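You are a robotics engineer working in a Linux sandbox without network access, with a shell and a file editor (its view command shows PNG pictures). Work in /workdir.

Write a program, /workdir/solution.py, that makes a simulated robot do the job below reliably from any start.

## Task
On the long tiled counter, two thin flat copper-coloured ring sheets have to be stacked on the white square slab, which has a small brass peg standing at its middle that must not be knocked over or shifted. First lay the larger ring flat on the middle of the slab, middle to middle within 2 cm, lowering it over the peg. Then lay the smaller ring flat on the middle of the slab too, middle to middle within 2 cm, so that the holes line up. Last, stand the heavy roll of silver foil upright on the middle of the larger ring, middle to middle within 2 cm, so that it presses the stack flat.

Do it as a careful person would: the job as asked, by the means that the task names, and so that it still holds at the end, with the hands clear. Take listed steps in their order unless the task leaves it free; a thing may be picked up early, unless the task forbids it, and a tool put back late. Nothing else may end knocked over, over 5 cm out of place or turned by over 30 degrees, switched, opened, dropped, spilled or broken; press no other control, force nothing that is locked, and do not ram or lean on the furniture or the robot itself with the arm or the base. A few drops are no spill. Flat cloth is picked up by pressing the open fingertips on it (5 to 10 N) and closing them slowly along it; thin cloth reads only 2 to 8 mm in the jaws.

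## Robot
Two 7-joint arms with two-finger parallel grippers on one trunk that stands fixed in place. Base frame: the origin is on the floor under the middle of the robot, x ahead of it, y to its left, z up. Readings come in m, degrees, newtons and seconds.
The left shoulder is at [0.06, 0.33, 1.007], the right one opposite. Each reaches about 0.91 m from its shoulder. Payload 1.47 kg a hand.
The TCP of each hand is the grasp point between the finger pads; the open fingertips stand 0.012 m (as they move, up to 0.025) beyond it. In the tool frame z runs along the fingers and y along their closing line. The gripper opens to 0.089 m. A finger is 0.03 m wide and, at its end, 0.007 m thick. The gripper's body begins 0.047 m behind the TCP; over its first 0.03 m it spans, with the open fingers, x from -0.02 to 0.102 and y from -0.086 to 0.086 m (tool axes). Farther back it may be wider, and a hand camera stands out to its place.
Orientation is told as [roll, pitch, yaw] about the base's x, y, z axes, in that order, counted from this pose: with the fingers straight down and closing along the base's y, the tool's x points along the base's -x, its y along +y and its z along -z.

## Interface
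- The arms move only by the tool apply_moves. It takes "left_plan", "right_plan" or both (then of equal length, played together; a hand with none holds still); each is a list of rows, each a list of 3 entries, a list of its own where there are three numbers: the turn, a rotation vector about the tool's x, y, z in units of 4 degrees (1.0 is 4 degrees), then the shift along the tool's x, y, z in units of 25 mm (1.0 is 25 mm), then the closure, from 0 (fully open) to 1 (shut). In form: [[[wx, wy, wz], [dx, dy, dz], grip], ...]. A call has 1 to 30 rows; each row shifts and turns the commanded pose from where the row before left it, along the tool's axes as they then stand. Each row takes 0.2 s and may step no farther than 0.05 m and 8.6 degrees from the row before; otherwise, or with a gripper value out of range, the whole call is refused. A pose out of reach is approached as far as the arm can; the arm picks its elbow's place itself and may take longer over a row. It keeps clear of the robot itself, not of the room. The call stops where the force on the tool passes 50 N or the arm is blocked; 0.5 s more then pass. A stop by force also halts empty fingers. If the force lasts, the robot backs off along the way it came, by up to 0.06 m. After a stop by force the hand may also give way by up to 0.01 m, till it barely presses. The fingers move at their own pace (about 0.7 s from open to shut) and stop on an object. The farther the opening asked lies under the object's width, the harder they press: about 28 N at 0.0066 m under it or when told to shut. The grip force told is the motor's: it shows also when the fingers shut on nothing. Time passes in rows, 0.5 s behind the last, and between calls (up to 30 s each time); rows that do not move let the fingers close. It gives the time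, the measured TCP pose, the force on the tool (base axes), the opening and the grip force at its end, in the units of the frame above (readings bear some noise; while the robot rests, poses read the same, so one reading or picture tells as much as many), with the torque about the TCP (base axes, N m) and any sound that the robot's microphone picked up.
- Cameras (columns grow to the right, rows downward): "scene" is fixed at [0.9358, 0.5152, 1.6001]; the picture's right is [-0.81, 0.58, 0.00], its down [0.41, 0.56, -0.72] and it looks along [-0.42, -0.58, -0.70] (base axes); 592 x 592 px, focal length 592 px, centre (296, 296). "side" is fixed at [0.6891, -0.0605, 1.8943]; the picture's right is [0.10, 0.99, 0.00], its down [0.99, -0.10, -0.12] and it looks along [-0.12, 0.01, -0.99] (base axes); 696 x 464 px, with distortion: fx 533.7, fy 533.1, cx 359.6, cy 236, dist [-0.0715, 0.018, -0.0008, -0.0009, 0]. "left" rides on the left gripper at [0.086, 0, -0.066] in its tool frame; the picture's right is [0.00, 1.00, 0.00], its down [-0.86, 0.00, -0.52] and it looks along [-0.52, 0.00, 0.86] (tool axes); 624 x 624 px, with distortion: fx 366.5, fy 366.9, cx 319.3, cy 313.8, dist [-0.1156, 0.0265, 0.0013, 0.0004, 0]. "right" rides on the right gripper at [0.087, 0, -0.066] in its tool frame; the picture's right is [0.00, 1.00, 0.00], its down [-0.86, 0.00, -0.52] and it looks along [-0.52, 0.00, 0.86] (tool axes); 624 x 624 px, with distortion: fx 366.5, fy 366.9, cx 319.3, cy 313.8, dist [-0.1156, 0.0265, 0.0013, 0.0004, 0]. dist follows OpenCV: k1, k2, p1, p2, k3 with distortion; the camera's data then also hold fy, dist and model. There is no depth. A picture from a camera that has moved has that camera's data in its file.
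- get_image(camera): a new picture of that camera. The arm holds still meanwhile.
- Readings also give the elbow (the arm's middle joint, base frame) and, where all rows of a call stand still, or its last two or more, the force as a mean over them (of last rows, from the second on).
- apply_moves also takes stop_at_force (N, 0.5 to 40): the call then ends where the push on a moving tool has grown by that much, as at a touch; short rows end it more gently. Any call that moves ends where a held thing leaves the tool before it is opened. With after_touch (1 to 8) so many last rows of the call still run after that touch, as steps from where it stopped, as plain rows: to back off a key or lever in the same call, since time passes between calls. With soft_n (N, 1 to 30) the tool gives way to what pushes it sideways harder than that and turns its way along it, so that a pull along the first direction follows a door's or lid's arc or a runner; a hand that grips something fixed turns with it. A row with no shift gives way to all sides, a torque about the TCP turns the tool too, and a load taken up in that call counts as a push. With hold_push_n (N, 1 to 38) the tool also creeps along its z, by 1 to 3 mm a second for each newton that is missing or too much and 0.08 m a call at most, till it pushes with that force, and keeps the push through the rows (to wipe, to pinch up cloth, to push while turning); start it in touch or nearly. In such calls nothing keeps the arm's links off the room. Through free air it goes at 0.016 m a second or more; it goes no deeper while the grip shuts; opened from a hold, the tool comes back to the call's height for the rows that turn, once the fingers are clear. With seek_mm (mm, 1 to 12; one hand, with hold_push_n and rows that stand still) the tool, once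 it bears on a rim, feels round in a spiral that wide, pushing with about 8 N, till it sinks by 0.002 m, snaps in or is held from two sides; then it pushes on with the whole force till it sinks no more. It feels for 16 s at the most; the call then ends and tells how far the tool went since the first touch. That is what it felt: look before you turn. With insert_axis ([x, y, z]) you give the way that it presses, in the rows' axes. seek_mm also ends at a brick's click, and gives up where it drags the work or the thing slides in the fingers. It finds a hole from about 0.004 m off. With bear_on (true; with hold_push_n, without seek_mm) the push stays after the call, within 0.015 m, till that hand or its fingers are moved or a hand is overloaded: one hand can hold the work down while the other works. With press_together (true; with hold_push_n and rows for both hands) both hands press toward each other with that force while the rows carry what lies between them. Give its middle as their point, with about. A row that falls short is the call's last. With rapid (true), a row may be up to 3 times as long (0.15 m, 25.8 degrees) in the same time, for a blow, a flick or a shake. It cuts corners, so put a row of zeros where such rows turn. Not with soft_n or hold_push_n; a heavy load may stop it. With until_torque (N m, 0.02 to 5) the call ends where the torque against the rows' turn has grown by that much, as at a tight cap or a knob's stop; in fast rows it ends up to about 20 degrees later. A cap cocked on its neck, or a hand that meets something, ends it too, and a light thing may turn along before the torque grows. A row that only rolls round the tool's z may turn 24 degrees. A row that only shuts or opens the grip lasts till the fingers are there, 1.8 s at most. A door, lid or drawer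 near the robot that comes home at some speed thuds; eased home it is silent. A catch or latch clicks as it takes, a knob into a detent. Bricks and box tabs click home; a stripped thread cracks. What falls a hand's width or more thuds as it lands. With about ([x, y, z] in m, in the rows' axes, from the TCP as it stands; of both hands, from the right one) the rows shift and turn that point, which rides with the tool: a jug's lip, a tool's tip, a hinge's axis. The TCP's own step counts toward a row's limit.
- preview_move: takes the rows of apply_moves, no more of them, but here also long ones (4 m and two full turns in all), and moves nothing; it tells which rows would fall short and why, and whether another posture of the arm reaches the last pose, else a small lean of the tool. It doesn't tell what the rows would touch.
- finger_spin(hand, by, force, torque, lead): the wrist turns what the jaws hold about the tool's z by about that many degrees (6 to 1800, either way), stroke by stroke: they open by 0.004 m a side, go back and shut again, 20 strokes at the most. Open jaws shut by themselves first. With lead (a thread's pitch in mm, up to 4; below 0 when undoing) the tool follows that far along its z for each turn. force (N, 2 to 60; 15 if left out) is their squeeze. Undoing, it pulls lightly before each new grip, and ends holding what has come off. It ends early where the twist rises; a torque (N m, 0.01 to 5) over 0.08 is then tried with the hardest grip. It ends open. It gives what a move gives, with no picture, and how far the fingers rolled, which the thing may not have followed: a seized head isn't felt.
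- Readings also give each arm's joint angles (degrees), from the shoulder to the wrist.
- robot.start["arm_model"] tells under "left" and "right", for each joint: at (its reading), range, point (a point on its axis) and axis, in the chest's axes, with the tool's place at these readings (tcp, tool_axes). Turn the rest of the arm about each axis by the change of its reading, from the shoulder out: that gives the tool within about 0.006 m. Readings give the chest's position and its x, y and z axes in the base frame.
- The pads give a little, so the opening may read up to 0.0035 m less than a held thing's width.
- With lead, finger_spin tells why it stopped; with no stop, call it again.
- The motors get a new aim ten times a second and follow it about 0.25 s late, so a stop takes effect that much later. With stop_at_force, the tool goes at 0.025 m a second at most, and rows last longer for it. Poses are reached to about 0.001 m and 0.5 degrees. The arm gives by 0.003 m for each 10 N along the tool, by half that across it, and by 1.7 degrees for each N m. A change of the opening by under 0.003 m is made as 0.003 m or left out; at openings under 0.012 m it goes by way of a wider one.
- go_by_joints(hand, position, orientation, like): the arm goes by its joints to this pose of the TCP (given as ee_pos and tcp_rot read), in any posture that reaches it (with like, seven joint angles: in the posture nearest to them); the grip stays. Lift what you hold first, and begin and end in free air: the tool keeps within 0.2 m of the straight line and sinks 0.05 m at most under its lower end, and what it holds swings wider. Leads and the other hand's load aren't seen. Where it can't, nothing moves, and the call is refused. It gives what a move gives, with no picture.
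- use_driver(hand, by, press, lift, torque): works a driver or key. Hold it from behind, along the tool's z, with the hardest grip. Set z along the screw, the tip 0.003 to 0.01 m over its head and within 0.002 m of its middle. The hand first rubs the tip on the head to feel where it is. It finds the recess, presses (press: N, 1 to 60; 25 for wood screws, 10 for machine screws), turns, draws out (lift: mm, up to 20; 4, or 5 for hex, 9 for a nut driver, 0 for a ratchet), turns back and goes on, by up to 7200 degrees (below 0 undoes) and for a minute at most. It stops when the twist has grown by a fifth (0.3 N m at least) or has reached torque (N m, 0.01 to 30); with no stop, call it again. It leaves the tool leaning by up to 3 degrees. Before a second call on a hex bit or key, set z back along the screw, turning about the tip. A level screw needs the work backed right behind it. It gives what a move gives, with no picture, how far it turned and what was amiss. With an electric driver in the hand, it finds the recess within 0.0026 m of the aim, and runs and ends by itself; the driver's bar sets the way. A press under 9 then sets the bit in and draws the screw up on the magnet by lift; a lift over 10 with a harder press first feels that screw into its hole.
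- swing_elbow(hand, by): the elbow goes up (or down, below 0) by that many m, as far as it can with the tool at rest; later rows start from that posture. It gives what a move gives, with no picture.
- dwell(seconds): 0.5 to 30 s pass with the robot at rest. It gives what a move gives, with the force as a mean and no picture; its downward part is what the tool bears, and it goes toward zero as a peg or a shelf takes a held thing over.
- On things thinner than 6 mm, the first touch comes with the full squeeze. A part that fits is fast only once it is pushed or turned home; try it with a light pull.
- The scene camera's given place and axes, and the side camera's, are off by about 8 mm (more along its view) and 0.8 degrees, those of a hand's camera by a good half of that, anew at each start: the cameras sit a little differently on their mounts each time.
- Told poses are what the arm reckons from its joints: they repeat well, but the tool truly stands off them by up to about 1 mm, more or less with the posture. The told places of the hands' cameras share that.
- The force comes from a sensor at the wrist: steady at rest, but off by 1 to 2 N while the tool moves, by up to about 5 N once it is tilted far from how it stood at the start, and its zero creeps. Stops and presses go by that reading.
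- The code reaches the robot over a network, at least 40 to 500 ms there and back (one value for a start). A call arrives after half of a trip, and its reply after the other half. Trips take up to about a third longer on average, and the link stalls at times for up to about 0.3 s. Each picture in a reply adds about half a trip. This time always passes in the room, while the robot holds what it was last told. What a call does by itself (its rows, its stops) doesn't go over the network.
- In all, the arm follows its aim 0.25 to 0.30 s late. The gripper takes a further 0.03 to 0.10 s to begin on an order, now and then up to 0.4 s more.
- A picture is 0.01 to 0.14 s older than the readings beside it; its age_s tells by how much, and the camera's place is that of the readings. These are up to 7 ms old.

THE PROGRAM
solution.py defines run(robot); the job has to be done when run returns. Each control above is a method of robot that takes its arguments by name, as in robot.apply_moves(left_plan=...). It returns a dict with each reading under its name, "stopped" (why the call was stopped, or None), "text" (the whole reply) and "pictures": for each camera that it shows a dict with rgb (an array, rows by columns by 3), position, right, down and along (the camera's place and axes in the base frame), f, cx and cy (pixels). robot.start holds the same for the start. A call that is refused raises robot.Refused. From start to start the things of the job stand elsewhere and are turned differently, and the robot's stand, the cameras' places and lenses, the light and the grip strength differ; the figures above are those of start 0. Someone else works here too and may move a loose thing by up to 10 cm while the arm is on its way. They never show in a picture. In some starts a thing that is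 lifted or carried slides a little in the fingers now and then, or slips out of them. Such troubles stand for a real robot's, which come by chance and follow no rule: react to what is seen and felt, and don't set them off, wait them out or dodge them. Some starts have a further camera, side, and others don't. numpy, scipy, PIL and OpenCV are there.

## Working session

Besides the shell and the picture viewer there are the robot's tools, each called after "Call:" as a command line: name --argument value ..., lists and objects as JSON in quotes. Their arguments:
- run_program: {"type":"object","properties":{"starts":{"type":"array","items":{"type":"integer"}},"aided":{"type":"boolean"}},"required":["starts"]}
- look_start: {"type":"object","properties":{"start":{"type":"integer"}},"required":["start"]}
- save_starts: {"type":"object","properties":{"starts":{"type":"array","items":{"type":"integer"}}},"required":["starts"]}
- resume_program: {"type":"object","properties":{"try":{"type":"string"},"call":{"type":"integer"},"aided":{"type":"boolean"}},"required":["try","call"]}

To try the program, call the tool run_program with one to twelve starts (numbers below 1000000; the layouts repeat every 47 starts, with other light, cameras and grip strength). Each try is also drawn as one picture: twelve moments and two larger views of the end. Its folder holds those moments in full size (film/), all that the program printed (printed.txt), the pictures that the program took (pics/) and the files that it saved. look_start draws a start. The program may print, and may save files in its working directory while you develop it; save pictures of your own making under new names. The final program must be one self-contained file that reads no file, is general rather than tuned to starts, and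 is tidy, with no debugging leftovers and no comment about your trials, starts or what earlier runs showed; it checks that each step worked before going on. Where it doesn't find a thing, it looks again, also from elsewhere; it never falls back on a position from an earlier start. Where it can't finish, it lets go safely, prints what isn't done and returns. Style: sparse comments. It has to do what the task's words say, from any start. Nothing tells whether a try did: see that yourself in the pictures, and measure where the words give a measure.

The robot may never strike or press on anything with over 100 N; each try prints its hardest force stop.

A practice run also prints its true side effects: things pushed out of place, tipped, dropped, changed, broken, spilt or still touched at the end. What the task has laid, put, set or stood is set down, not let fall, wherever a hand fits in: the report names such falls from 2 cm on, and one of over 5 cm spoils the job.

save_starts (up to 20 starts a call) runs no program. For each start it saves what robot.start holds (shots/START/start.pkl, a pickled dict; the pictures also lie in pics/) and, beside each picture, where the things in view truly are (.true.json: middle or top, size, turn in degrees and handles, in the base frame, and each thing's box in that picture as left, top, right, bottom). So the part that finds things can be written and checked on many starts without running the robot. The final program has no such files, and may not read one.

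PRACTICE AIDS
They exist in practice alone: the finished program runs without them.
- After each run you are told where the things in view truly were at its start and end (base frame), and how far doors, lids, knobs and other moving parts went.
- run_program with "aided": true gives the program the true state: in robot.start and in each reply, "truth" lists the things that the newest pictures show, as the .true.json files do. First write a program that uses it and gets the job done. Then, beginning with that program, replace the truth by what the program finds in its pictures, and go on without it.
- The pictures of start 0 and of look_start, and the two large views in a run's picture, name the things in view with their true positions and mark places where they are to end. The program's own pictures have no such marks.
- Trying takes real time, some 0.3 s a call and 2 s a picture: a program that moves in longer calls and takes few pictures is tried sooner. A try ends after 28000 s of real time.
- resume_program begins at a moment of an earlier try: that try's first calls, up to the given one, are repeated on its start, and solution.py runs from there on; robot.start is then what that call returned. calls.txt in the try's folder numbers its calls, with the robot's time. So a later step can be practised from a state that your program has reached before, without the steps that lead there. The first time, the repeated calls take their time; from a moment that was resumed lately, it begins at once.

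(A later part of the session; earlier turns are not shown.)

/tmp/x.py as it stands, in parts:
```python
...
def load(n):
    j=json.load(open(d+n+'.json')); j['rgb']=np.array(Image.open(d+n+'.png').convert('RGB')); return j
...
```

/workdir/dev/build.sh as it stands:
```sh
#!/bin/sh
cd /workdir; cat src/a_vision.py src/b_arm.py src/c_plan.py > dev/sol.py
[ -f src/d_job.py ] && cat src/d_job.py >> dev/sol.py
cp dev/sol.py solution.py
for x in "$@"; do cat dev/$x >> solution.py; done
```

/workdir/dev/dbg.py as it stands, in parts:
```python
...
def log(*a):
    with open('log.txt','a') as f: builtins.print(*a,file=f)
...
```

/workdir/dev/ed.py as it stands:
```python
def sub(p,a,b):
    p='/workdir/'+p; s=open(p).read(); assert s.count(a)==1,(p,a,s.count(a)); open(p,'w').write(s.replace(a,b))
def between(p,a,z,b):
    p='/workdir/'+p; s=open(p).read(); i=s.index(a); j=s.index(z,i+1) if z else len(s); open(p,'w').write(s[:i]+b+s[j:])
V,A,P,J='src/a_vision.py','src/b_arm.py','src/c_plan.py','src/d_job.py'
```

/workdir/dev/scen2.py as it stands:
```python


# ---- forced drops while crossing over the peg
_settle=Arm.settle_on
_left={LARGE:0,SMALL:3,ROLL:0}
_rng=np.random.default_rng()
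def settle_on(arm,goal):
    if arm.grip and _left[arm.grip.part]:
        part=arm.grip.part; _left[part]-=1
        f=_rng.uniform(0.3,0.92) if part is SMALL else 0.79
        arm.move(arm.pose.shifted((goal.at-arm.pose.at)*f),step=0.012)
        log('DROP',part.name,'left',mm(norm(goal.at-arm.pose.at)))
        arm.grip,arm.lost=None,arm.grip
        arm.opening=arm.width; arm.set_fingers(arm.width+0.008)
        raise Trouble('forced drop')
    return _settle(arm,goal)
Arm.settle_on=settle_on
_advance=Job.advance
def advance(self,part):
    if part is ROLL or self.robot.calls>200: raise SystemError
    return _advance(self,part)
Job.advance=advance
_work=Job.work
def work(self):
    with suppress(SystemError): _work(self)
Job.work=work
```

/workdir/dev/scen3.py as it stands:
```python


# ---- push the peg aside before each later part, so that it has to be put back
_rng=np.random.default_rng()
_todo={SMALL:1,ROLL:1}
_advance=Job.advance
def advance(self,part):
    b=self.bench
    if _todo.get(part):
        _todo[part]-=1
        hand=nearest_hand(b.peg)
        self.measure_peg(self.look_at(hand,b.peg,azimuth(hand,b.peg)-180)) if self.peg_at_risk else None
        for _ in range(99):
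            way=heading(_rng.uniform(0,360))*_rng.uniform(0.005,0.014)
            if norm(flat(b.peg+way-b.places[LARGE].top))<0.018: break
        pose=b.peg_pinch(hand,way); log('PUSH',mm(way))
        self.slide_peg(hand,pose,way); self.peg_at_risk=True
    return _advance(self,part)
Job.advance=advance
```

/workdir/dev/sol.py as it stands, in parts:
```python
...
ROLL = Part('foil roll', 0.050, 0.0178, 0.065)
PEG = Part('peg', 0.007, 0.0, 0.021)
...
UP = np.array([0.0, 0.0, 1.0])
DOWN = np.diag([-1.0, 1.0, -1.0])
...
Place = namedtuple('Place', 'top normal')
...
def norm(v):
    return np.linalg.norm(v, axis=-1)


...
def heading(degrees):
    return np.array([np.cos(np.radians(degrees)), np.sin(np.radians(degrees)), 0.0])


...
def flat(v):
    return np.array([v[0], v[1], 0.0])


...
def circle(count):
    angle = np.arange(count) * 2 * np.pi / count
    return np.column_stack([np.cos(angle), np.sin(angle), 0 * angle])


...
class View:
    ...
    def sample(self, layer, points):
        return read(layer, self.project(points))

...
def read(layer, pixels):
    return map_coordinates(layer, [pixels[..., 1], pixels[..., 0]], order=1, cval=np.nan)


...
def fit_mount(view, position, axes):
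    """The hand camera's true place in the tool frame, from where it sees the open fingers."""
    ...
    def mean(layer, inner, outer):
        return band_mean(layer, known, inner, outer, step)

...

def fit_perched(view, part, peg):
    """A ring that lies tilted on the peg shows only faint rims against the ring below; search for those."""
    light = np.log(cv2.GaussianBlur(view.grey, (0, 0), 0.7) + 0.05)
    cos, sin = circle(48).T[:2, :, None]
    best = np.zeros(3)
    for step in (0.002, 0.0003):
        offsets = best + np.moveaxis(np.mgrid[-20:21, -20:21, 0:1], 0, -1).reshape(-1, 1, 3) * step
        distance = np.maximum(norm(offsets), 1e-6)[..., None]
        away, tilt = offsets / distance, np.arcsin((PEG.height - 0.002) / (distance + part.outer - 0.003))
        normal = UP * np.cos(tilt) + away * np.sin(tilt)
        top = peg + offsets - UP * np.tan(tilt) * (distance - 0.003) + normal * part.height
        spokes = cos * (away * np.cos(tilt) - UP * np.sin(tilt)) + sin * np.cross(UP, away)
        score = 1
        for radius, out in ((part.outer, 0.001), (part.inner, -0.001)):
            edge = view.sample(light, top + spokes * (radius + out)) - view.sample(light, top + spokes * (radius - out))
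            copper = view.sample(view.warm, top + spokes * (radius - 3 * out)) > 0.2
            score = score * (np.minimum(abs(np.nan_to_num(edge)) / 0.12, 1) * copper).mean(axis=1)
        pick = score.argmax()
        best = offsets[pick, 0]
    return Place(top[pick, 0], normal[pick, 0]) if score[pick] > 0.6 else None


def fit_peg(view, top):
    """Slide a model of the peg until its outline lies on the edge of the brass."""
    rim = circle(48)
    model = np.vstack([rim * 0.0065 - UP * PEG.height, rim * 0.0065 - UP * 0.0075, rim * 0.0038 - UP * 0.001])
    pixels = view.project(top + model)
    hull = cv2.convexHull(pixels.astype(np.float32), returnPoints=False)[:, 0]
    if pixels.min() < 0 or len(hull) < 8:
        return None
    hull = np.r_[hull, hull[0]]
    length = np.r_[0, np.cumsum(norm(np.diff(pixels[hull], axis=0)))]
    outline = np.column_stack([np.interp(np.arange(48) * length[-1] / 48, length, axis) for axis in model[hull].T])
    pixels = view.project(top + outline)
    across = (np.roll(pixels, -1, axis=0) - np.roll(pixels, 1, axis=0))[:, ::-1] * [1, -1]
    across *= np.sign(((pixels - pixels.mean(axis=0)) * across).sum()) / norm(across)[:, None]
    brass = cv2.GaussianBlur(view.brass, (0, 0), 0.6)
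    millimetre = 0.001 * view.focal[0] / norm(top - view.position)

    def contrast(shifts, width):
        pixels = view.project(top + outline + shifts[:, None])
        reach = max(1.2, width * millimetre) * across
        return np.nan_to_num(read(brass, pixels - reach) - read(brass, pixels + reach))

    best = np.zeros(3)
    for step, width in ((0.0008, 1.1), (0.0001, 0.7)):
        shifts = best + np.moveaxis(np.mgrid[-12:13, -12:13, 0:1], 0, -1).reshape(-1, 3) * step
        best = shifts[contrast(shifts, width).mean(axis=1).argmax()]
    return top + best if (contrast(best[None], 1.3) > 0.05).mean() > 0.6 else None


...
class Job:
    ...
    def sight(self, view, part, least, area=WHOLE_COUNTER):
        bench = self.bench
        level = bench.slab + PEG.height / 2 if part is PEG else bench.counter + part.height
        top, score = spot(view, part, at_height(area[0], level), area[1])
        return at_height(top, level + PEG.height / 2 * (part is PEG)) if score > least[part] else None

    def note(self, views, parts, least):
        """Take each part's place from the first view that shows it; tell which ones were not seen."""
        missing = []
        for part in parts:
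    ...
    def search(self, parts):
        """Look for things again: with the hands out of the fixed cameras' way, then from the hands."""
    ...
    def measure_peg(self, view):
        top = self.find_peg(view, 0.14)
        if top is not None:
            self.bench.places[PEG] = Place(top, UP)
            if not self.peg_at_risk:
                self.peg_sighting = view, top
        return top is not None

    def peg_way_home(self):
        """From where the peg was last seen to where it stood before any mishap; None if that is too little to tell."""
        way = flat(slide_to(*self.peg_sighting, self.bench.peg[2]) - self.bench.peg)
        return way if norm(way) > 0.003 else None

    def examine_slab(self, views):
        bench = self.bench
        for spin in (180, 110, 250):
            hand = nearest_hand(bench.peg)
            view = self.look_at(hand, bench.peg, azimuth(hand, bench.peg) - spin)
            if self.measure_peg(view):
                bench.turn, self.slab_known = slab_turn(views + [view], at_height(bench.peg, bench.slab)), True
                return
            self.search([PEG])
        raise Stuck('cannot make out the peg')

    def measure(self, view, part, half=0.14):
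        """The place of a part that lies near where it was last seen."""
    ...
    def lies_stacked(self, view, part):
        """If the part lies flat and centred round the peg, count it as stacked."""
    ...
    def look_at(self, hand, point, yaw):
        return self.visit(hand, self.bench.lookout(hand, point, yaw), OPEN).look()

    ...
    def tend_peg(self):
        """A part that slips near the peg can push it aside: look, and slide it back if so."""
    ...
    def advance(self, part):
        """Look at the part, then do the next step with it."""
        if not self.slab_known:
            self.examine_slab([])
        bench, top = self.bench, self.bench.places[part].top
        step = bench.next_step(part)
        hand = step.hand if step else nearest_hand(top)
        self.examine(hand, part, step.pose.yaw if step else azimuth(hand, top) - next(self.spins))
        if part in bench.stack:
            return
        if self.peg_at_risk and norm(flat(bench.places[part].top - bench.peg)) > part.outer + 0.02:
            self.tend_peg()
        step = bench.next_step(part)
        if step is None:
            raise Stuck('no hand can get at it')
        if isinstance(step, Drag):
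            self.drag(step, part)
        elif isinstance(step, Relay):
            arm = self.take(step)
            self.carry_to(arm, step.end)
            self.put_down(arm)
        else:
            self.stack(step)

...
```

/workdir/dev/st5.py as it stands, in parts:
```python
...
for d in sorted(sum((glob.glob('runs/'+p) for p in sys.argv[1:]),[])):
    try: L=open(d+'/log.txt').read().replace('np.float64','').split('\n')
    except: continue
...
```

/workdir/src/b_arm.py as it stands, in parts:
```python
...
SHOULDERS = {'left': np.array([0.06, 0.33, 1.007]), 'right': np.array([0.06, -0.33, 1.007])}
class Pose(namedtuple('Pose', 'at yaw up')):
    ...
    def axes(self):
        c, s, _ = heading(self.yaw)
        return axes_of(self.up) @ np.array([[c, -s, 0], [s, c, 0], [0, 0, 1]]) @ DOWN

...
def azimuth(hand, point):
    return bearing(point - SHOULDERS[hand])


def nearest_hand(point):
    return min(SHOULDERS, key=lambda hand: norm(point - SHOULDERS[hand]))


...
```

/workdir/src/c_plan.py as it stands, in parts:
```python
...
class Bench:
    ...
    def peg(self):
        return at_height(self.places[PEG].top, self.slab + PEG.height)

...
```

View /tmp/m.png

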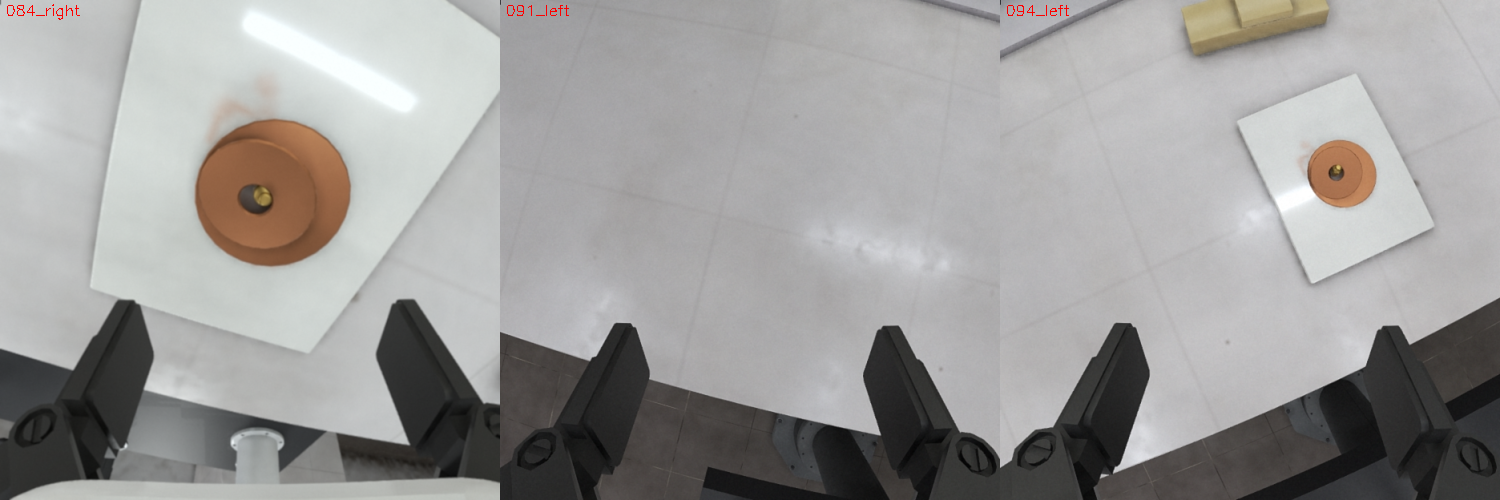

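```bash
cd /workdir/dev; python3 - <<'E'
from ed import *
between(V,"def fit_perched(","        normal = UP * np.cos(tilt)",'''def fit_perched(view, part, peg):
    """A ring on the ring below shows only faint rims: search for those, with it on the peg's top, its shoulder, or flat."""
    light = np.log(cv2.GaussianBlur(view.grey, (0, 0), 0.7) + 0.05)
    cos, sin = circle(48).T[:2, :, None]
    finds = []
    for rest in (PEG.height, 0.017, 0.0135, part.height):
        best = np.zeros(3)
        for step, count in ((0.0015, 28), (0.0003, 6)):
            offsets = best + np.moveaxis(np.mgrid[-count:count + 1, -count:count + 1, 0:1], 0, -1).reshape(-1, 1, 3) * step
            distance = np.maximum(norm(offsets), 1e-6)[..., None]
            away, tilt = offsets / distance, np.arcsin((rest - 0.002) / (distance + part.outer - 0.003))
@@''')
s=open(V).read()
a=s.index('@@'); b=s.index('def fit_peg(')
s=s[:a]+'''            normal = UP * np.cos(tilt) + away * np.sin(tilt)
            top = peg + offsets + UP * (rest - PEG.height - np.tan(tilt) * (distance - 0.003)) + normal * part.height
            spokes = cos * (away * np.cos(tilt) - UP * np.sin(tilt)) + sin * np.cross(UP, away)
            score = 1
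            for radius, out in ((part.outer, 0.001), (part.inner, -0.001)):
                edge = view.sample(light, top + spokes * (radius + out)) - view.sample(light, top + spokes * (radius - out))
                copper = view.sample(view.warm, top + spokes * (radius - 3 * out)) > 0.2
                score = score * (np.minimum(abs(np.nan_to_num(edge)) / 0.12, 1) * copper).mean(axis=1)
            pick = score.argmax()
            best = offsets[pick, 0]
        finds.append((score[pick], Place(top[pick, 0], normal[pick, 0])))
    score, place = max(finds, key=lambda find: find[0])
    return place if score > 0.6 else None


'''+s[b:]
open(V,'w').write(s)
E
sed -n 1,40p t17.py 2>/dev/null | head -40; sh build.sh dbg.py scen3.py; nproc
```

```text
from t15 import *
def fit_peg2(view, top, layer, reach_px):
    rim = circle(48)
    model = np.vstack([rim * 0.0068 - UP * PEG.height, rim * 0.0068 - UP * 0.008, rim * 0.0036 - UP * 0.001])
    pixels = view.project(top + model)
    hull = cv2.convexHull(pixels.astype(np.float32), returnPoints=False)[:, 0]
    if pixels.min() < 0 or len(hull) < 8:
        return None,0,0
    hull = np.r_[hull, hull[0]]
    length = np.r_[0, np.cumsum(norm(np.diff(pixels[hull], axis=0)))]
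    outline = np.column_stack([np.interp(np.arange(48) * length[-1] / 48, length, axis) for axis in model[hull].T])
    pixels = view.project(top + outline)
    across = (np.roll(pixels, -1, axis=0) - np.roll(pixels, 1, axis=0))[:, ::-1] * [1, -1]
    across *= np.sign(((pixels - pixels.mean(axis=0)) * across).sum()) / norm(across)[:, None]
    brass = cv2.GaussianBlur(layer, (0, 0), 0.6)
    millimetre = 0.001 * view.focal[0] / norm(top - view.position)
    def contrast(shifts):
        pixels = view.project(top + outline + shifts[:, None])
        reach = max(1.2, reach_px * millimetre) * across
        return np.nan_to_num(read(brass, pixels - reach) - read(brass, pixels + reach))
    best = np.zeros(3)
    for step in (0.0008, 0.0001):
        shifts = best + np.moveaxis(np.mgrid[-12:13, -12:13, 0:1], 0, -1).reshape(-1, 3) * step
        best = shifts[contrast(shifts).mean(axis=1).argmax()]
    c=contrast(best[None])
    return top + best, (c > 0.07).mean(), c.mean()
def layers(v):
    red=v.brown+v.blue; green=3*v.grey-red-v.blue; gb=(green-v.blue)/(green+v.blue+0.05)
    return {'old':v.yellow+0.3*v.warm,'gb':2*gb,'mix':0.5*v.yellow+1.2*gb}
def one(t):
    f,k,stack,seen=t; pic,o=pickle.load(open(f,'rb')); rng=np.random.default_rng(hash(f)%1000)
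    peg=np.array(seen['brass'][0])+UP*.0105; out={}
    ref=fit_peg2(View(pic),peg,layers(View(pic))['old'],0.7)[0]
    for lv in (0,100,280,340):
        v=View(perturb(pic,lv,rng) if lv else pic)
        off=peg+heading(rng.uniform(0,360))*rng.uniform(.03,.08)
        for n,l in layers(v).items():
          for rp in (0.7,1.1):
            a=fit_peg2(v,peg,l,rp); b=fit_peg2(v,off,l,rp)
            out[lv,n,rp]=(a[1],a[2],norm(a[0]-ref)*1000,b[1],b[2])
2Traceback (most recent call last):
  File "<stdin>", line 14, in <module>
FileNotFoundError: [Errno 2] No such file or directory: 'src/a_vision.py'
```

```bash
cd /workdir/dev; python3 - <<'E'
s=open('t19.py').read()
a=s.index('def corrected'); b=s.index("    v=corrected(f,pic)")
s=s[:a]+'''S0=pickle.load(open(sorted(glob.glob('/workdir/shots/*/start.pkl'))[0],'rb'))
def nominal(h):
    w=View(S0['pictures'][h]); R=Rotation.from_euler('xyz',S0[h+'_tcp_rot'],degrees=True).as_matrix()@DOWN
    return (w.position-S0[h+'_ee_pos'])@R,R.T@w.axes
N={h:nominal(h) for h in SHOULDERS}
def corrected(f,pic):
    v=View(pic); hand=f.split('_')[-1][:-4]; pos,ax=N[hand]
    for g in sorted(glob.glob(os.path.dirname(f)+f'/p*_{hand}.pkl'))[:2]:
        fit=fit_mount(View(pickle.load(open(g,'rb'))[0]),pos,ax)
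        if fit:
            v.position,v.axes=v.position+v.axes@((fit[0]-pos)@ax),v.axes@(ax.T@fit[1]); break
    return v
def one(f):
    pic,o=pickle.load(open(f,'rb')); hand=f.split('_')[-1][:-4]
    t={x['name'][:5]:x for x in o.get('truth',[])}
    if 'small' not in t or 'large' not in t or not ('brass' in t or 'ointm' in t): return
    S=np.array(t['small']['centre']); peg=np.array(t['brass']['centre'] if 'brass' in t else t['ointm']['centre']); peg[2]=0.923
    pos,ax=N[hand]; tcp=np.array(pic['position'])-np.column_stack([pic['right'],pic['down'],pic['along']])@ax.T@pos
    if norm(flat(S-peg))>0.06 or norm(flat(tcp-S))>0.055 or S[2]>0.93: return
    if 'foil ' in t and norm(flat(np.array(t['foil ']['centre'])-peg))<0.1: return
'''+s[b:]
open('t19.py','w').write(s)
E
python3 t19.py
```

```text
stacked 90 picked flat 85 flat score pct [0.49  0.619 0.76 ] tilted score pct [0.56 0.66 0.74] time 0.3
026_start19/p017_right 1 59 [0.22, 0.21, 0.19, 0.19] 0 [10.8, 71.3, -10.0] 25
026_start19/p018_right 0 45 [0.75, 0.84, 0.85, 0.85] 3 [2.5, 1.1, -0.0] 1
026_start19/p019_right 0 45 [0.57, 0.65, 0.74, 0.93] 3 [2.2, 2.3, -0.0] 1
026_start19/p026_right 0 45 [0.59, 0.71, 0.84, 0.85] 3 [2.2, 0.8, -0.0] 1
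027_start11/p015_right 0 57 [0.21, 0.22, 0.21, 0.22] 3 [0.3, 28.2, -23.9] 1
027_start11/p016_right 0 41 [0.6, 0.73, 0.88, 0.93] 3 [1.1, -1.4, -0.0] 1
027_start11/p017_right 0 41 [0.59, 0.72, 0.85, 0.91] 3 [2.3, -0.2, -0.0] 1
027_start11/p018_right 0 41 [0.59, 0.72, 0.88, 0.89] 3 [2.3, 0.1, -0.0] 1
027_start19/p015_right 21 26 [0.74, 0.74, 0.65, 0.49] 1 [1.5, 3.7, -1.0] 16
027_start19/p022_right 21 26 [0.73, 0.79, 0.72, 0.48] 1 [1.5, 3.4, -1.0] 16
027_start19/p023_right 21 26 [0.93, 0.82, 0.68, 0.43] 0 [0.9, 2.7, 1.2] 20
027_start19/p026_right 19 33 [0.82, 0.8, 0.78, 0.51] 0 [2.0, 2.4, 2.0] 18
027_start19/p027_right 19 33 [0.88, 0.61, 0.46, 0.18] 0 [-0.4, -2.3, 1.2] 16
027_start19/p030_right 20 29 [0.89, 0.91, 0.86, 0.58] 1 [1.4, 2.4, -0.6] 15
027_start19/p031_right 20 29 [0.7, 0.49, 0.39, 0.16] 0 [-0.1, -0.7, 1.0] 18
027_start19/p034_right 0 1 [0.56, 0.56, 0.52, 0.51] 0 [3.9, 6.5, 15.8] 28
027_start4/p012_left 0 42 [0.6, 0.71, 0.81, 0.91] 3 [2.4, 0.9, -0.0] 1
027_start4/p013_left 0 42 [0.6, 0.69, 0.82, 0.89] 3 [2.1, 1.2, -0.0] 1
027_start4/p014_left 0 42 [0.63, 0.7, 0.8, 0.89] 3 [2.4, 0.9, -0.0] 1
027_start6/p015_left 4 49 [0.72, 0.83, 0.86, 0.89] 3 [0.6, -0.2, -0.1] 1
027_start6/p016_left 4 49 [0.23, 0.28, 0.37, 0.7] 3 [-0.0, -0.5, -0.1] 1
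027_start6/p018_left 4 50 [0.52, 0.68, 0.75, 0.82] 3 [0.9, 1.2, -0.1] 1
027_start6/p019_left 4 50 [0.51, 0.64, 0.75, 0.79] 3 [-0.6, 1.8, -0.1] 1
027_start6/p021_left 4 46 [0.72, 0.77, 0.83, 0.88] 3 [0.7, 0.2, -0.0] 1
027_start6/p022_left 4 46 [0.49, 0.6, 0.78, 0.7] 2 [3.3, 2.1, 4.8] 9
027_start6/p025_left 4 50 [0.7, 0.76, 0.81, 0.85] 3 [0.9, 0.2, -0.1] 1
027_start6/p026_left 4 50 [0.26, 0.32, 0.44, 0.68] 3 [-0.0, 0.2, -0.1] 1
027_start6/p028_left 4 43 [0.77, 0.79, 0.84, 0.9] 3 [1.3, 0.2, -0.0] 1
027_start6/p029_left 4 43 [0.5, 0.61, 0.76, 0.76] 2 [-2.4, 3.9, 5.1] 9
027_start6/p031_left 4 45 [0.76, 0.8, 0.82, 0.9] 3 [0.8, 1.1, -0.0] 1
027_start6/p032_left 4 45 [0.16, 0.15, 0.23, 0.63] 3 [-1.3, 1.1, -0.0] 1
027_start6/p034_left 4 50 [0.19, 0.27, 0.31, 0.23] 2 [-1.1, 44.7, 9.1] 16
027_start6/p035_left 4 50 [0.17, 0.17, 0.19, 0.3] 3 [-2.3, 48.8, 0.3] 1
027_start6/p037_left 0 45 [0.43, 0.26, 0.36, 0.77] 3 [0.7, 1.2, -0.0] 1
027_start6/p038_left 0 45 [0.19, 0.22, 0.33, 0.75] 3 [0.7, 1.2, -0.0] 1
027_start7/p012_right 19 33 [0.88, 0.74, 0.63, 0.47] 0 [0.5, 0.8, 1.6] 17
027_start7/p013_right 19 33 [0.81, 0.73, 0.66, 0.45] 0 [-0.1, 1.4, 1.7] 17
027_start7/p016_right 19 32 [0.88, 0.73, 0.66, 0.5] 0 [0.8, 1.0, 0.8] 18
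027_start7/p017_right 19 32 [0.8, 0.52, 0.4, 0.17] 0 [-0.7, -2.9, 0.2] 16
027_start7/p018_right 19 32 [1.0, 0.99, 0.85, 0.47] 0 [-1.9, -2.9, 0.1] 16
027_start7/p025_right 19 32 [0.84, 0.8, 0.67, 0.47] 0 [0.2, 0.4, 0.7] 17
027_start7/p026_right 19 32 [0.82, 0.73, 0.67, 0.48] 0 [-2.2, 1.3, 0.7] 17
027_start7/p028_right 0 51 [0.25, 0.25, 0.23, 0.24] 1 [23.5, 53.8, 12.6] 22
027_start7/p029_right 0 51 [0.23, 0.23, 0.21, 0.24] 3 [1.9, 44.3, 0.2] 1
027_start7/p030_right 0 51 [0.24, 0.25, 0.22, 0.24] 1 [22.9, 53.8, 12.7] 22
028_start11/p016_right 4 48 [0.58, 0.69, 0.72, 0.64] 2 [3.2, 3.0, 4.8] 9
028_start11/p017_right 4 48 [0.48, 0.63, 0.78, 0.61] 2 [-0.1, 3.6, 4.8] 9
028_start11/p020_right 4 46 [0.21, 0.2, 0.18, 0.2] 0 [15.4, 37.5, 13.9] 25
028_start11/p021_right 4 46 [0.28, 0.32, 0.38, 0.26] 2 [-8.5, 35.6, 7.7] 13
028_start11/p024_right 4 52 [0.7, 0.76, 0.7, 0.43] 1 [2.6, 3.9, 6.0] 11
028_start11/p025_right 4 52 [0.52, 0.66, 0.82, 0.61] 2 [3.5, 4.0, 4.6] 8
028_start4/p012_left 0 42 [0.6, 0.68, 0.8, 0.85] 3 [1.5, -0.3, -0.0] 1
028_start4/p013_left 0 42 [0.49, 0.54, 0.56, 0.79] 3 [-0.0, 1.2, -0.0] 1
028_start4/p015_left 4 59 [0.18, 0.21, 0.21, 0.14] 2 [59.2, -24.3, 9.6] 17
028_start4/p016_left 4 59 [0.21, 0.28, 0.28, 0.17] 2 [59.5, -24.6, 9.5] 16
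028_start4/p018_left 4 55 [0.19, 0.22, 0.22, 0.16] 2 [44.6, -12.7, 9.0] 16
028_start4/p019_left 4 55 [0.21, 0.22, 0.27, 0.16] 2 [58.4, -14.7, 9.6] 17
028_start6/p017_left 0 43 [0.55, 0.66, 0.81, 0.9] 3 [-0.2, -0.8, -0.0] 1
028_start6/p018_left 0 43 [0.33, 0.44, 0.57, 0.86] 3 [0.1, -1.4, -0.0] 1
028_start6/p021_left 0 43 [0.68, 0.82, 0.84, 0.89] 3 [0.3, -0.9, -0.0] 1
028_start6/p022_left 0 43 [0.36, 0.48, 0.59, 0.81] 3 [-0.6, -0.9, -0.0] 1
028_start6/p025_left 0 46 [0.59, 0.66, 0.81, 0.88] 3 [-0.4, -0.6, -0.1] 1
028_start6/p026_left 0 46 [0.33, 0.42, 0.47, 0.71] 3 [0.2, 0.6, -0.0] 1
028_start7/p014_right 0 44 [0.52, 0.61, 0.83, 0.82] 2 [-0.8, 1.5, 4.9] 9
028_start7/p015_right 0 44 [0.41, 0.49, 0.56, 0.87] 3 [-0.8, 0.2, -0.0] 1
028_start7/p018_right 4 57 [0.23, 0.19, 0.19, 0.18] 0 [12.8, 65.9, 14.7] 26
028_start7/p019_right 4 57 [0.26, 0.27, 0.27, 0.3] 3 [18.5, 42.2, 0.2] 1
028_start7/p022_right 0 44 [0.6, 0.75, 0.87, 0.89] 3 [0.1, -0.5, -0.0] 1
028_start7/p023_right 0 44 [0.46, 0.45, 0.5, 0.8] 3 [-0.5, 0.1, -0.0] 1
029_start21/p008_left 0 58 [0.33, 0.25, 0.21, 0.2] 0 [37.9, 49.7, -9.2] 26
030_start29/p015_left 0 57 [0.27, 0.3, 0.26, 0.21] 1 [42.0, 41.2, -11.8] 21
030_start35/p008_right 3 55 [0.26, 0.26, 0.23, 0.19] 1 [45.6, 33.8, -11.0] 23
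030_start37/p012_left 0 57 [0.36, 0.26, 0.21, 0.21] 0 [37.8, 46.7, -8.5] 28
030_start38/p009_right 0 1 [0.59, 0.57, 0.55, 0.54] 0 [0.7, 7.1, 16.9] 30
030_start39/p011_left 1 58 [0.28, 0.2, 0.2, 0.2] 0 [66.6, -11.3, -9.4] 26
030_start41/p011_left 0 59 [0.25, 0.3, 0.23, 0.2] 1 [36.8, 47.4, -11.3] 22
032_start61/p014_left 0 57 [0.34, 0.28, 0.25, 0.21] 0 [56.6, 28.8, -9.1] 27
032_start69/p008_right 0 60 [0.24, 0.25, 0.27, 0.2] 2 [45.3, 43.1, -14.4] 17
033_start59/p011_right 0 0 [0.53, 0.59, 0.62, 0.61] 2 [-0.3, 4.1, 10.7] 18
033_start65/p015_left 0 59 [0.29, 0.3, 0.25, 0.21] 1 [47.0, 39.5, -11.8] 21
034_start101/p014_right 0 59 [0.25, 0.23, 0.24, 0.2] 0 [48.4, 48.9, -9.6] 26
034_start102/p023_left 0 57 [0.25, 0.23, 0.22, 0.23] 0 [49.7, 44.8, -8.8] 27
034_start103/p011_left 0 58 [0.32, 0.27, 0.23, 0.19] 0 [34.8, 53.3, -8.4] 28
034_start107/p016_left 0 1 [0.58, 0.61, 0.62, 0.62] 2 [1.5, 2.4, 11.1] 19
034_start97/p011_left 0 57 [0.32, 0.25, 0.23, 0.19] 0 [36.8, 45.1, -7.3] 28
034_start98/p008_left 2 58 [0.28, 0.22, 0.2, 0.19] 0 [67.3, -7.4, -9.0] 27
034_start99/p024_left 19 23 [0.8, 0.8, 0.68, 0.49] 1 [0.9, -0.8, -2.9] 16
034_start99/p031_left 19 23 [0.76, 0.79, 0.74, 0.53] 1 [1.5, 0.4, -2.8] 16
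034_start99/p038_left 19 23 [0.93, 0.96, 0.89, 0.46] 1 [0.3, -2.0, -2.9] 16
036_start11/p012_right 21 27 [0.8, 0.62, 0.56, 0.47] 0 [1.2, 2.8, 2.0] 20
036_start11/p013_right 21 27 [0.92, 0.7, 0.61, 0.38] 0 [0.2, 2.5, 1.9] 20
036_start11/p016_right 22 25 [0.83, 0.66, 0.58, 0.45] 0 [2.5, 2.3, 1.3] 20
036_start11/p017_right 22 25 [0.77, 0.52, 0.35, 0.18] 0 [0.7, -2.2, 0.4] 19
036_start11/p020_right 21 26 [0.82, 0.72, 0.58, 0.43] 0 [0.9, 1.5, 1.9] 20
036_start11/p021_right 21 26 [0.85, 0.7, 0.59, 0.42] 0 [0.6, 1.5, 1.9] 19
036_start4/p009_left 19 31 [0.77, 0.75, 0.59, 0.43] 0 [2.9, -0.0, 1.2] 18
036_start4/p010_left 19 31 [0.82, 0.81, 0.7, 0.49] 0 [2.9, -0.0, 1.2] 18
036_start4/p012_left 19 30 [0.82, 0.76, 0.6, 0.49] 0 [1.2, -1.4, 1.1] 18
036_start4/p013_left 19 30 [0.85, 0.74, 0.63, 0.48] 0 [1.0, -1.4, 1.1] 18
036_start4/p015_left 20 22 [0.76, 0.76, 0.65, 0.45] 1 [1.6, -0.2, -2.7] 16
036_start4/p016_left 20 22 [0.87, 0.84, 0.65, 0.4] 0 [1.2, 0.2, -0.4] 21
036_start5/p014_left 18 33 [0.74, 0.68, 0.55, 0.41] 0 [2.5, -0.3, 1.9] 18
036_start5/p015_left 18 33 [0.85, 0.73, 0.63, 0.47] 0 [1.3, -1.2, 1.7] 17
036_start6/p011_left 0 57 [0.31, 0.32, 0.24, 0.2] 1 [36.7, 46.4, -11.4] 22
036_start6/p012_left 19 30 [0.9, 0.75, 0.61, 0.5] 0 [-0.5, 1.8, 1.1] 18
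036_start6/p013_left 19 30 [0.86, 0.72, 0.61, 0.42] 0 [0.1, 1.8, 1.1] 18
036_start6/p016_left 19 31 [0.84, 0.67, 0.53, 0.43] 0 [0.9, 1.0, 2.0] 18
036_start6/p017_left 19 31 [0.9, 0.79, 0.65, 0.4] 0 [1.5, -0.2, 1.8] 18
036_start6/p018_left 19 31 [0.94, 0.82, 0.68, 0.41] 0 [-1.5, -1.4, 1.4] 17
036_start6/p019_left 19 31 [0.85, 0.54, 0.29, 0.17] 0 [-0.9, -2.6, 1.3] 17
036_start6/p022_left 18 34 [0.74, 0.64, 0.57, 0.44] 0 [1.2, 0.6, 1.4] 17
036_start6/p023_left 18 34 [0.89, 0.76, 0.69, 0.46] 0 [1.2, -0.9, 1.2] 17
036_start6/p024_left 18 34 [0.75, 0.69, 0.59, 0.47] 0 [1.1, 1.5, 1.5] 17
036_start6/p025_left 18 34 [0.98, 0.78, 0.68, 0.49] 0 [0.5, 0.9, 1.4] 17
036_start7/p009_right 19 32 [0.86, 0.72, 0.57, 0.51] 0 [-0.5, 1.7, 1.8] 17
036_start7/p010_right 19 32 [0.85, 0.74, 0.64, 0.46] 0 [-0.8, 1.4, 1.7] 17
036_start7/p013_right 0 40 [0.58, 0.72, 0.83, 0.87] 3 [0.3, 1.5, 0.0] 1
036_start7/p014_right 0 40 [0.19, 0.29, 0.36, 0.68] 3 [-1.5, -3.3, -0.0] 1
037_start12/p010_right 0 55 [0.23, 0.24, 0.24, 0.19] 2 [13.8, 61.9, -15.0] 16
037_start12/p011_right 21 27 [0.86, 0.67, 0.55, 0.42] 0 [-0.8, 1.3, 1.7] 19
037_start12/p012_right 21 27 [0.94, 0.7, 0.64, 0.44] 0 [-1.1, 1.6, 1.7] 19
037_start12/p015_right 21 26 [0.97, 0.9, 0.62, 0.36] 0 [-0.9, -1.8, 1.2] 18
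037_start12/p016_right 21 26 [0.85, 0.57, 0.44, 0.18] 0 [-0.9, -2.7, 1.1] 18
037_start12/p019_right 0 50 [0.55, 0.6, 0.61, 0.21] 2 [0.4, 3.0, 4.6] 8
037_start12/p020_right 0 50 [0.42, 0.5, 0.58, 0.25] 2 [1.0, 3.6, 4.6] 8
037_start23/p008_right 0 59 [0.23, 0.26, 0.25, 0.19] 1 [31.3, 49.5, -11.9] 21
037_start6/p011_left 19 33 [0.95, 0.91, 0.71, 0.45] 0 [-0.0, -0.9, 1.4] 17
037_start6/p012_left 19 33 [0.93, 0.76, 0.65, 0.49] 0 [-0.0, 1.2, 1.7] 17
037_start6/p015_left 21 28 [0.95, 0.91, 0.81, 0.44] 0 [-0.8, -1.0, 1.0] 18
037_start6/p016_left 21 28 [0.76, 0.5, 0.38, 0.17] 0 [-0.1, -1.6, 0.9] 18
037_start6/p019_left 12 37 [0.73, 0.72, 0.73, 0.59] 2 [1.3, 1.4, 0.5] 10
037_start6/p020_left 12 37 [0.88, 0.92, 0.92, 0.67] 1 [1.2, 1.9, 2.3] 13
044_start1009/p008_right 0 57 [0.32, 0.27, 0.21, 0.19] 0 [42.6, 37.7, -7.9] 29
044_start120/p013_right 0 60 [0.2, 0.2, 0.19, 0.17] 1 [17.8, 67.5, -12.7] 20
044_start125/p010_left 0 59 [0.22, 0.19, 0.2, 0.2] 0 [45.3, 26.3, -6.4] 29
044_start131/p013_left 0 57 [0.3, 0.29, 0.22, 0.18] 0 [37.2, 46.7, -7.2] 28
046_start142/p010_right 0 60 [0.25, 0.26, 0.27, 0.19] 2 [33.0, 54.7, -12.9] 16
059_start142/p017_right 0 58 [0.24, 0.26, 0.25, 0.21] 1 [17.3, 64.9, -11.8] 20
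059_start148/p011_right 14 6 [0.43, 0.55, 0.59, 0.52] 2 [1.5, 2.1, 0.8] 17
059_start148/p018_right 14 6 [0.41, 0.53, 0.58, 0.53] 2 [1.2, 3.9, 0.4] 16
059_start148/p025_right 14 6 [0.44, 0.52, 0.59, 0.49] 2 [0.9, 4.2, 0.3] 16
```

```bash
cd /workdir/dev; python3 - <<'E'
from ed import *
sub(V,"return place if score > 0.6 else None","return place if score > 0.5 else None")
sub(J,"""        bench = self.bench
        view = self.look_at(hand, bench.places[part].top, yaw)
        if self.lies_stacked(view, part):
            return
        place = self.measure(view, part)
        if place is None:
            self.search([part])
""","""        bench, top = self.bench, self.bench.places[part].top
        for turn in (yaw, azimuth(hand, top) - next(self.spins)):
            view = self.look_at(hand, top, turn)
            if self.lies_stacked(view, part):
                return
            place = self.measure(view, part)
            if place:
                break
        else:
            self.search([part])
""")
s=open('scen2.py').read()
s=s.replace("SMALL:3","SMALL:2").replace("_rng.uniform(0.3,0.92) if","(_rng.uniform(0.86,0.91) if _left[part] else _rng.uniform(0.3,0.7)) if")
s=s.replace("    if part is ROLL or","    if part is ROLL and self.peg_at_risk: self.tend_peg()\n    if part is ROLL or")
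open('scen2.py','w').write(s)
E
sh build.sh dbg.py scen2.py
```

```text
(no output)
```

Call:
run_program --starts '[144,151,154,143,146]' --aided true

```text
start 144: the program ran to its end; ended at 168 s after 95 calls; force stops 0; side effects: none; picture: runs/060_start144/film.png
truly, at the start (base frame, m): large bath ring middle [0.695, 0.379, 0.891], turned -28.0 degrees; ointment slab middle [0.68, 0.163, 0.896], turned -90.0 degrees; small bath ring middle [0.724, -0.096, 0.891], turned 76.0 degrees; foil roll middle [0.463, -0.181, 0.922], turned 13.0 degrees; brass weight middle [0.68, 0.163, 0.912], turned 180.0 degrees
truly, at the end (base frame, m): large bath ring middle [0.672, 0.165, 0.903], turned -77.0 degrees; ointment slab middle [0.68, 0.163, 0.896], turned -90.0 degrees; small bath ring middle [0.68, 0.161, 0.906], turned -144.0 degrees; foil roll middle [0.463, -0.181, 0.922], turned 13.0 degrees; brass weight middle [0.68, 0.163, 0.912], turned 180.0 degrees
large ring: it slipped out of the fingers
small ring: it slipped out of the fingers
small ring: forced drop
Not stacked: foil roll

start 151: the program ran to its end; ended at 159 s after 67 calls; force stops 0; side effects: none; picture: runs/060_start151/film.png
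truly, at the start (base frame, m): large bath ring middle [0.466, 0.169, 0.891], turned -63.0 degrees; ointment slab middle [0.68, 0.021, 0.896], turned -90.0 degrees; small bath ring middle [0.692, -0.202, 0.891], turned 7.0 degrees; foil roll middle [0.511, -0.263, 0.922], turned 118.0 degrees; brass weight middle [0.68, 0.021, 0.912], turned 180.0 degrees
truly, at the end (base frame, m): large bath ring middle [0.673, 0.015, 0.903], turned -85.0 degrees; ointment slab middle [0.68, 0.021, 0.896], turned -90.0 degrees; small bath ring middle [0.681, 0.022, 0.906], turned 32.0 degrees; foil roll middle [0.511, -0.263, 0.922], turned 118.0 degrees; brass weight middle [0.68, 0.02, 0.912], turned 180.0 degrees
large ring: it has been moved
small ring: forced drop
Not stacked: foil roll

start 154: the program ran to its end; ended at 206 s after 124 calls; force stops 0; side effects: none; picture: runs/060_start154/film.png
truly, at the start (base frame, m): large bath ring middle [0.807, 0.401, 0.891], turned 47.0 degrees; ointment slab middle [0.68, 0.213, 0.896], turned -90.0 degrees; small bath ring middle [0.651, -0.06, 0.891], turned 158.0 degrees; foil roll middle [0.478, -0.212, 0.922], turned 176.0 degrees; brass weight middle [0.68, 0.213, 0.912], turned 180.0 degrees
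truly, at the end (base frame, m): large bath ring middle [0.673, 0.22, 0.903], turned 1.0 degrees; ointment slab middle [0.68, 0.213, 0.896], turned -90.0 degrees; small bath ring middle [0.68, 0.212, 0.906], turned -146.0 degrees; foil roll middle [0.478, -0.212, 0.922], turned 176.0 degrees; brass weight middle [0.68, 0.213, 0.912], turned 180.0 degrees
large ring: it has been moved
small ring: forced drop
small ring: forced drop
Not stacked: foil roll

start 143: the program ran to its end; ended at 135 s after 66 calls; force stops 0; side effects: none; picture: runs/060_start143/film.png
truly, at the start (base frame, m): large bath ring middle [0.685, 0.282, 0.891], turned -76.0 degrees; ointment slab middle [0.68, 0.061, 0.896], turned -90.0 degrees; small bath ring middle [0.773, -0.108, 0.891], turned -115.0 degrees; foil roll middle [0.694, -0.258, 0.922], turned -21.0 degrees; brass weight middle [0.68, 0.061, 0.912], turned 180.0 degrees
truly, at the end (base frame, m): large bath ring middle [0.672, 0.061, 0.903], turned -80.0 degrees; ointment slab middle [0.68, 0.061, 0.896], turned -90.0 degrees; small bath ring middle [0.679, 0.06, 0.906], turned -21.0 degrees; foil roll middle [0.694, -0.258, 0.922], turned -21.0 degrees; brass weight middle [0.68, 0.06, 0.912], turned 180.0 degrees
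small ring: forced drop
Not stacked: foil roll

start 146: the program ran to its end; ended at 152 s after 71 calls; force stops 0; side effects: none; picture: runs/060_start146/film.png
truly, at the start (base frame, m): large bath ring middle [0.563, 0.321, 0.891], turned -5.0 degrees; ointment slab middle [0.73, 0.119, 0.896], turned -90.0 degrees; small bath ring middle [0.724, -0.148, 0.891], turned 119.0 degrees; foil roll middle [0.527, -0.308, 0.922], turned -132.0 degrees; brass weight middle [0.73, 0.119, 0.912], turned 180.0 degrees
truly, at the end (base frame, m): large bath ring middle [0.722, 0.118, 0.903], turned -5.0 degrees; ointment slab middle [0.73, 0.119, 0.896], turned -90.0 degrees; small bath ring middle [0.731, 0.12, 0.906], turned 157.0 degrees; foil roll middle [0.527, -0.308, 0.922], turned -132.0 degrees; brass weight middle [0.73, 0.119, 0.912], turned 180.0 degrees
small ring: forced drop
Not stacked: foil roll
```

```bash
cd /workdir; for d in runs/060_*; do echo "== $d"; sed -n '/DROP/,$p' $d/log.txt | grep "DROP\|'small'\|HOME\|STACKED\|^measure small\|^held" | sed -E "s/np.float64//g" | cut -c1-110 | head -14 | tr '\n' '|'; echo; done
```

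```text
== runs/060_start143
DROP small ring left 7.5|   #63 pic 12 left {'small': ([0.679, 0.06, 0.906], 0), 'brass': ([0.68, 0.06, 0.912], 0)}|STACKED small ring [-2.5, 0.8, -15.0]|HOME [1.9, -1.3, 0.0]|
== runs/060_start144
DROP small ring left 7.1|   #92 pic 18 left {'small': ([0.68, 0.161, 0.906], 0)}|STACKED small ring [-1.2, -0.1, -15.0]|HOME [1.1, 0.2, 0.0]|
== runs/060_start146
DROP small ring left 7.5|   #68 pic 12 left {'small': ([0.731, 0.12, 0.906], 0)}|STACKED small ring [0.0, -1.4, -15.0]|HOME [1.6, -0.1, 0.0]|
== runs/060_start151
DROP small ring left 6.6|   #64 pic 11 left {'small': ([0.681, 0.022, 0.906], 0), 'brass': ([0.68, 0.02, 0.912], 0)}|STACKED small ring [-1.3, -0.7, -15.0]|HOME [1.6, 0.9, 0.0]|
== runs/060_start154
DROP small ring left 7.9|   #83 pic 16 left {'small': ([0.675, 0.208, 0.92], 24)}|measure small ring ([673.8, 207.8, 920.3], (22.2), 'err [-1.2, -0.2, -1.2]')|measure small ring ([673.5, 207.8, 920.2], (22.0), 'err [-1.5, -0.2, -1.3]')|   #94 pic 18 left {'large': ([0.672, 0.222, 0.903], 0), 'small': ([0.623, 0.21, 0.938], 2)}|held [0.8, -0.9, 8.1] [-0. -0. -1.] err [-1.2, 0.3, -0.7]|DROP small ring left 24.8|   #101 pic 19 left {'small': ([0.649, 0.207, 0.914], 19)}|measure small ring ([650.5, 207.3, 917.6], (17.8), 'err [1.5, 0.3, 2.1]')|measure small ring ([649.9, 206.4, 917.4], (17.6), 'err [0.9, -0.6, 1.9]')|   #112 pic 21 left {'large': ([0.673, 0.22, 0.903], 0), 'small': ([0.619, 0.209, 0.936], 1)}|held [-2.7, -1.1, 11.4] [-0. -0. -1.] err [-0.7, 1.0, -0.9]|   #121 pic 22 left {'small': ([0.68, 0.212, 0.906], 0)}|STACKED small ring [-1.6, -0.3, -15.0]|
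```

```bash
cd /workdir; for d in runs/060_* runs/059_*; do echo -n "$(basename $d): "; grep "^peg \|HOME" $d/log.txt | sed -E "s/peg True \[[^]]*\] err //; s/HOME.*/H/" | tr '\n' ' ' | tr -d ',' | cut -c1-230; echo; done
```

```text
060_start143: [0.9 0.5 2.7] [0.4 -0.3 0.8] [0.3 -0.4 0.8] [-1.6 1.9 0.8] H 

060_start144: [-7.5 1.6 -11.9] [0.3 -0.5 1.1] [-0.7 -0.6 1.4] H [-0.5 -0.3 1.4] [-1.6 -0.5 1.4] H 

060_start146: [-1.8 0.9 -3.8] [0.5 -0.1 0.8] [-0.1 0.3 1.1] [-1.7 0.4 1.1] H 

060_start151: [0.3 -0.7 -0.5] [1.2 -1.6 2.1] [0.6 -0.1 0.9] [-1.0 -0.0 0.9] H 

060_start154: [-0.9 0.6 -0.5] [0.5 -0.3 0.6] [0.1 -0.0 0.7] [0.2 0.2 0.7] [0.2 0.4 0.7] [-1.6 0.6 0.7] H 

059_start141: [-2.4 0.2 -4.8] [-0.3 0.2 0.5] [-1.1 -0.0 1.1] H [-1.5 0.8 1.1] H [-0.3 0.2 1.2] [-1.2 1.5 1.2] H [-2.4 0.7 1.2] H [-0.1 -0.6 1.2] 

059_start142: [1.3 -1.2 -1.5] [2.2 -0.8 0.2] H [0.6 -1.7 0.2] [2.0 -0.3 1.3] H [2.3 -0.3 1.3] H [2.0 -0.3 0.8] [1.3 -0.5 0.8] H [2.1 -0.3 0.8] H [2.6 0.1 0.8] 

059_start148: [-1.8 0.6 -5.5] [0.6 1.6 1.2] [-0.2 1.5 0.6] H [-0.6 1.3 0.6] H [-1.2 0.7 0.6] H 

059_start149: [-1.8 0.8 -4.8] [-0.5 0.4 0.8] [-0.2 0.6 0.8] H [-0.3 0.4 0.8] H [-0.2 -0.0 1.3] [-0.7 1.3 1.3] H [-1.9 -0.4 1.3] H [-0.1 0.4 1.3] 
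```

```bash
cd /workdir/dev; python3 - <<'E'
from ed import *
sub(J,"""        hand = nearest_hand(bench.peg)
        for tries_left in (2, 1, 0):
            if not self.measure_peg(self.look_at(hand, bench.peg, azimuth(hand, bench.peg) - 180)):
                return
""","""        hand = nearest_hand(bench.peg)
        yaw = azimuth(hand, bench.peg) - 180
        for tries_left in (2, 1, 0):
            from_above = self.look_at(hand, bench.peg + heading(yaw) * 0.06, yaw)
            if not self.measure_peg(from_above):
                return
""")
sub(J,"return way if norm(way) > 0.003 else None","return way if norm(way) > 0.0035 else None")
E
sh build.sh dbg.py scen3.py; grep -n "def lookout" -A 10 ../src/c_plan.py | head -3
```

```text
137:    def lookout(self, hand, point, yaw):
138-        """A pose clear of everything from which the hand's camera sees the point."""
139-        for lean in range(0, 66, 3):
```

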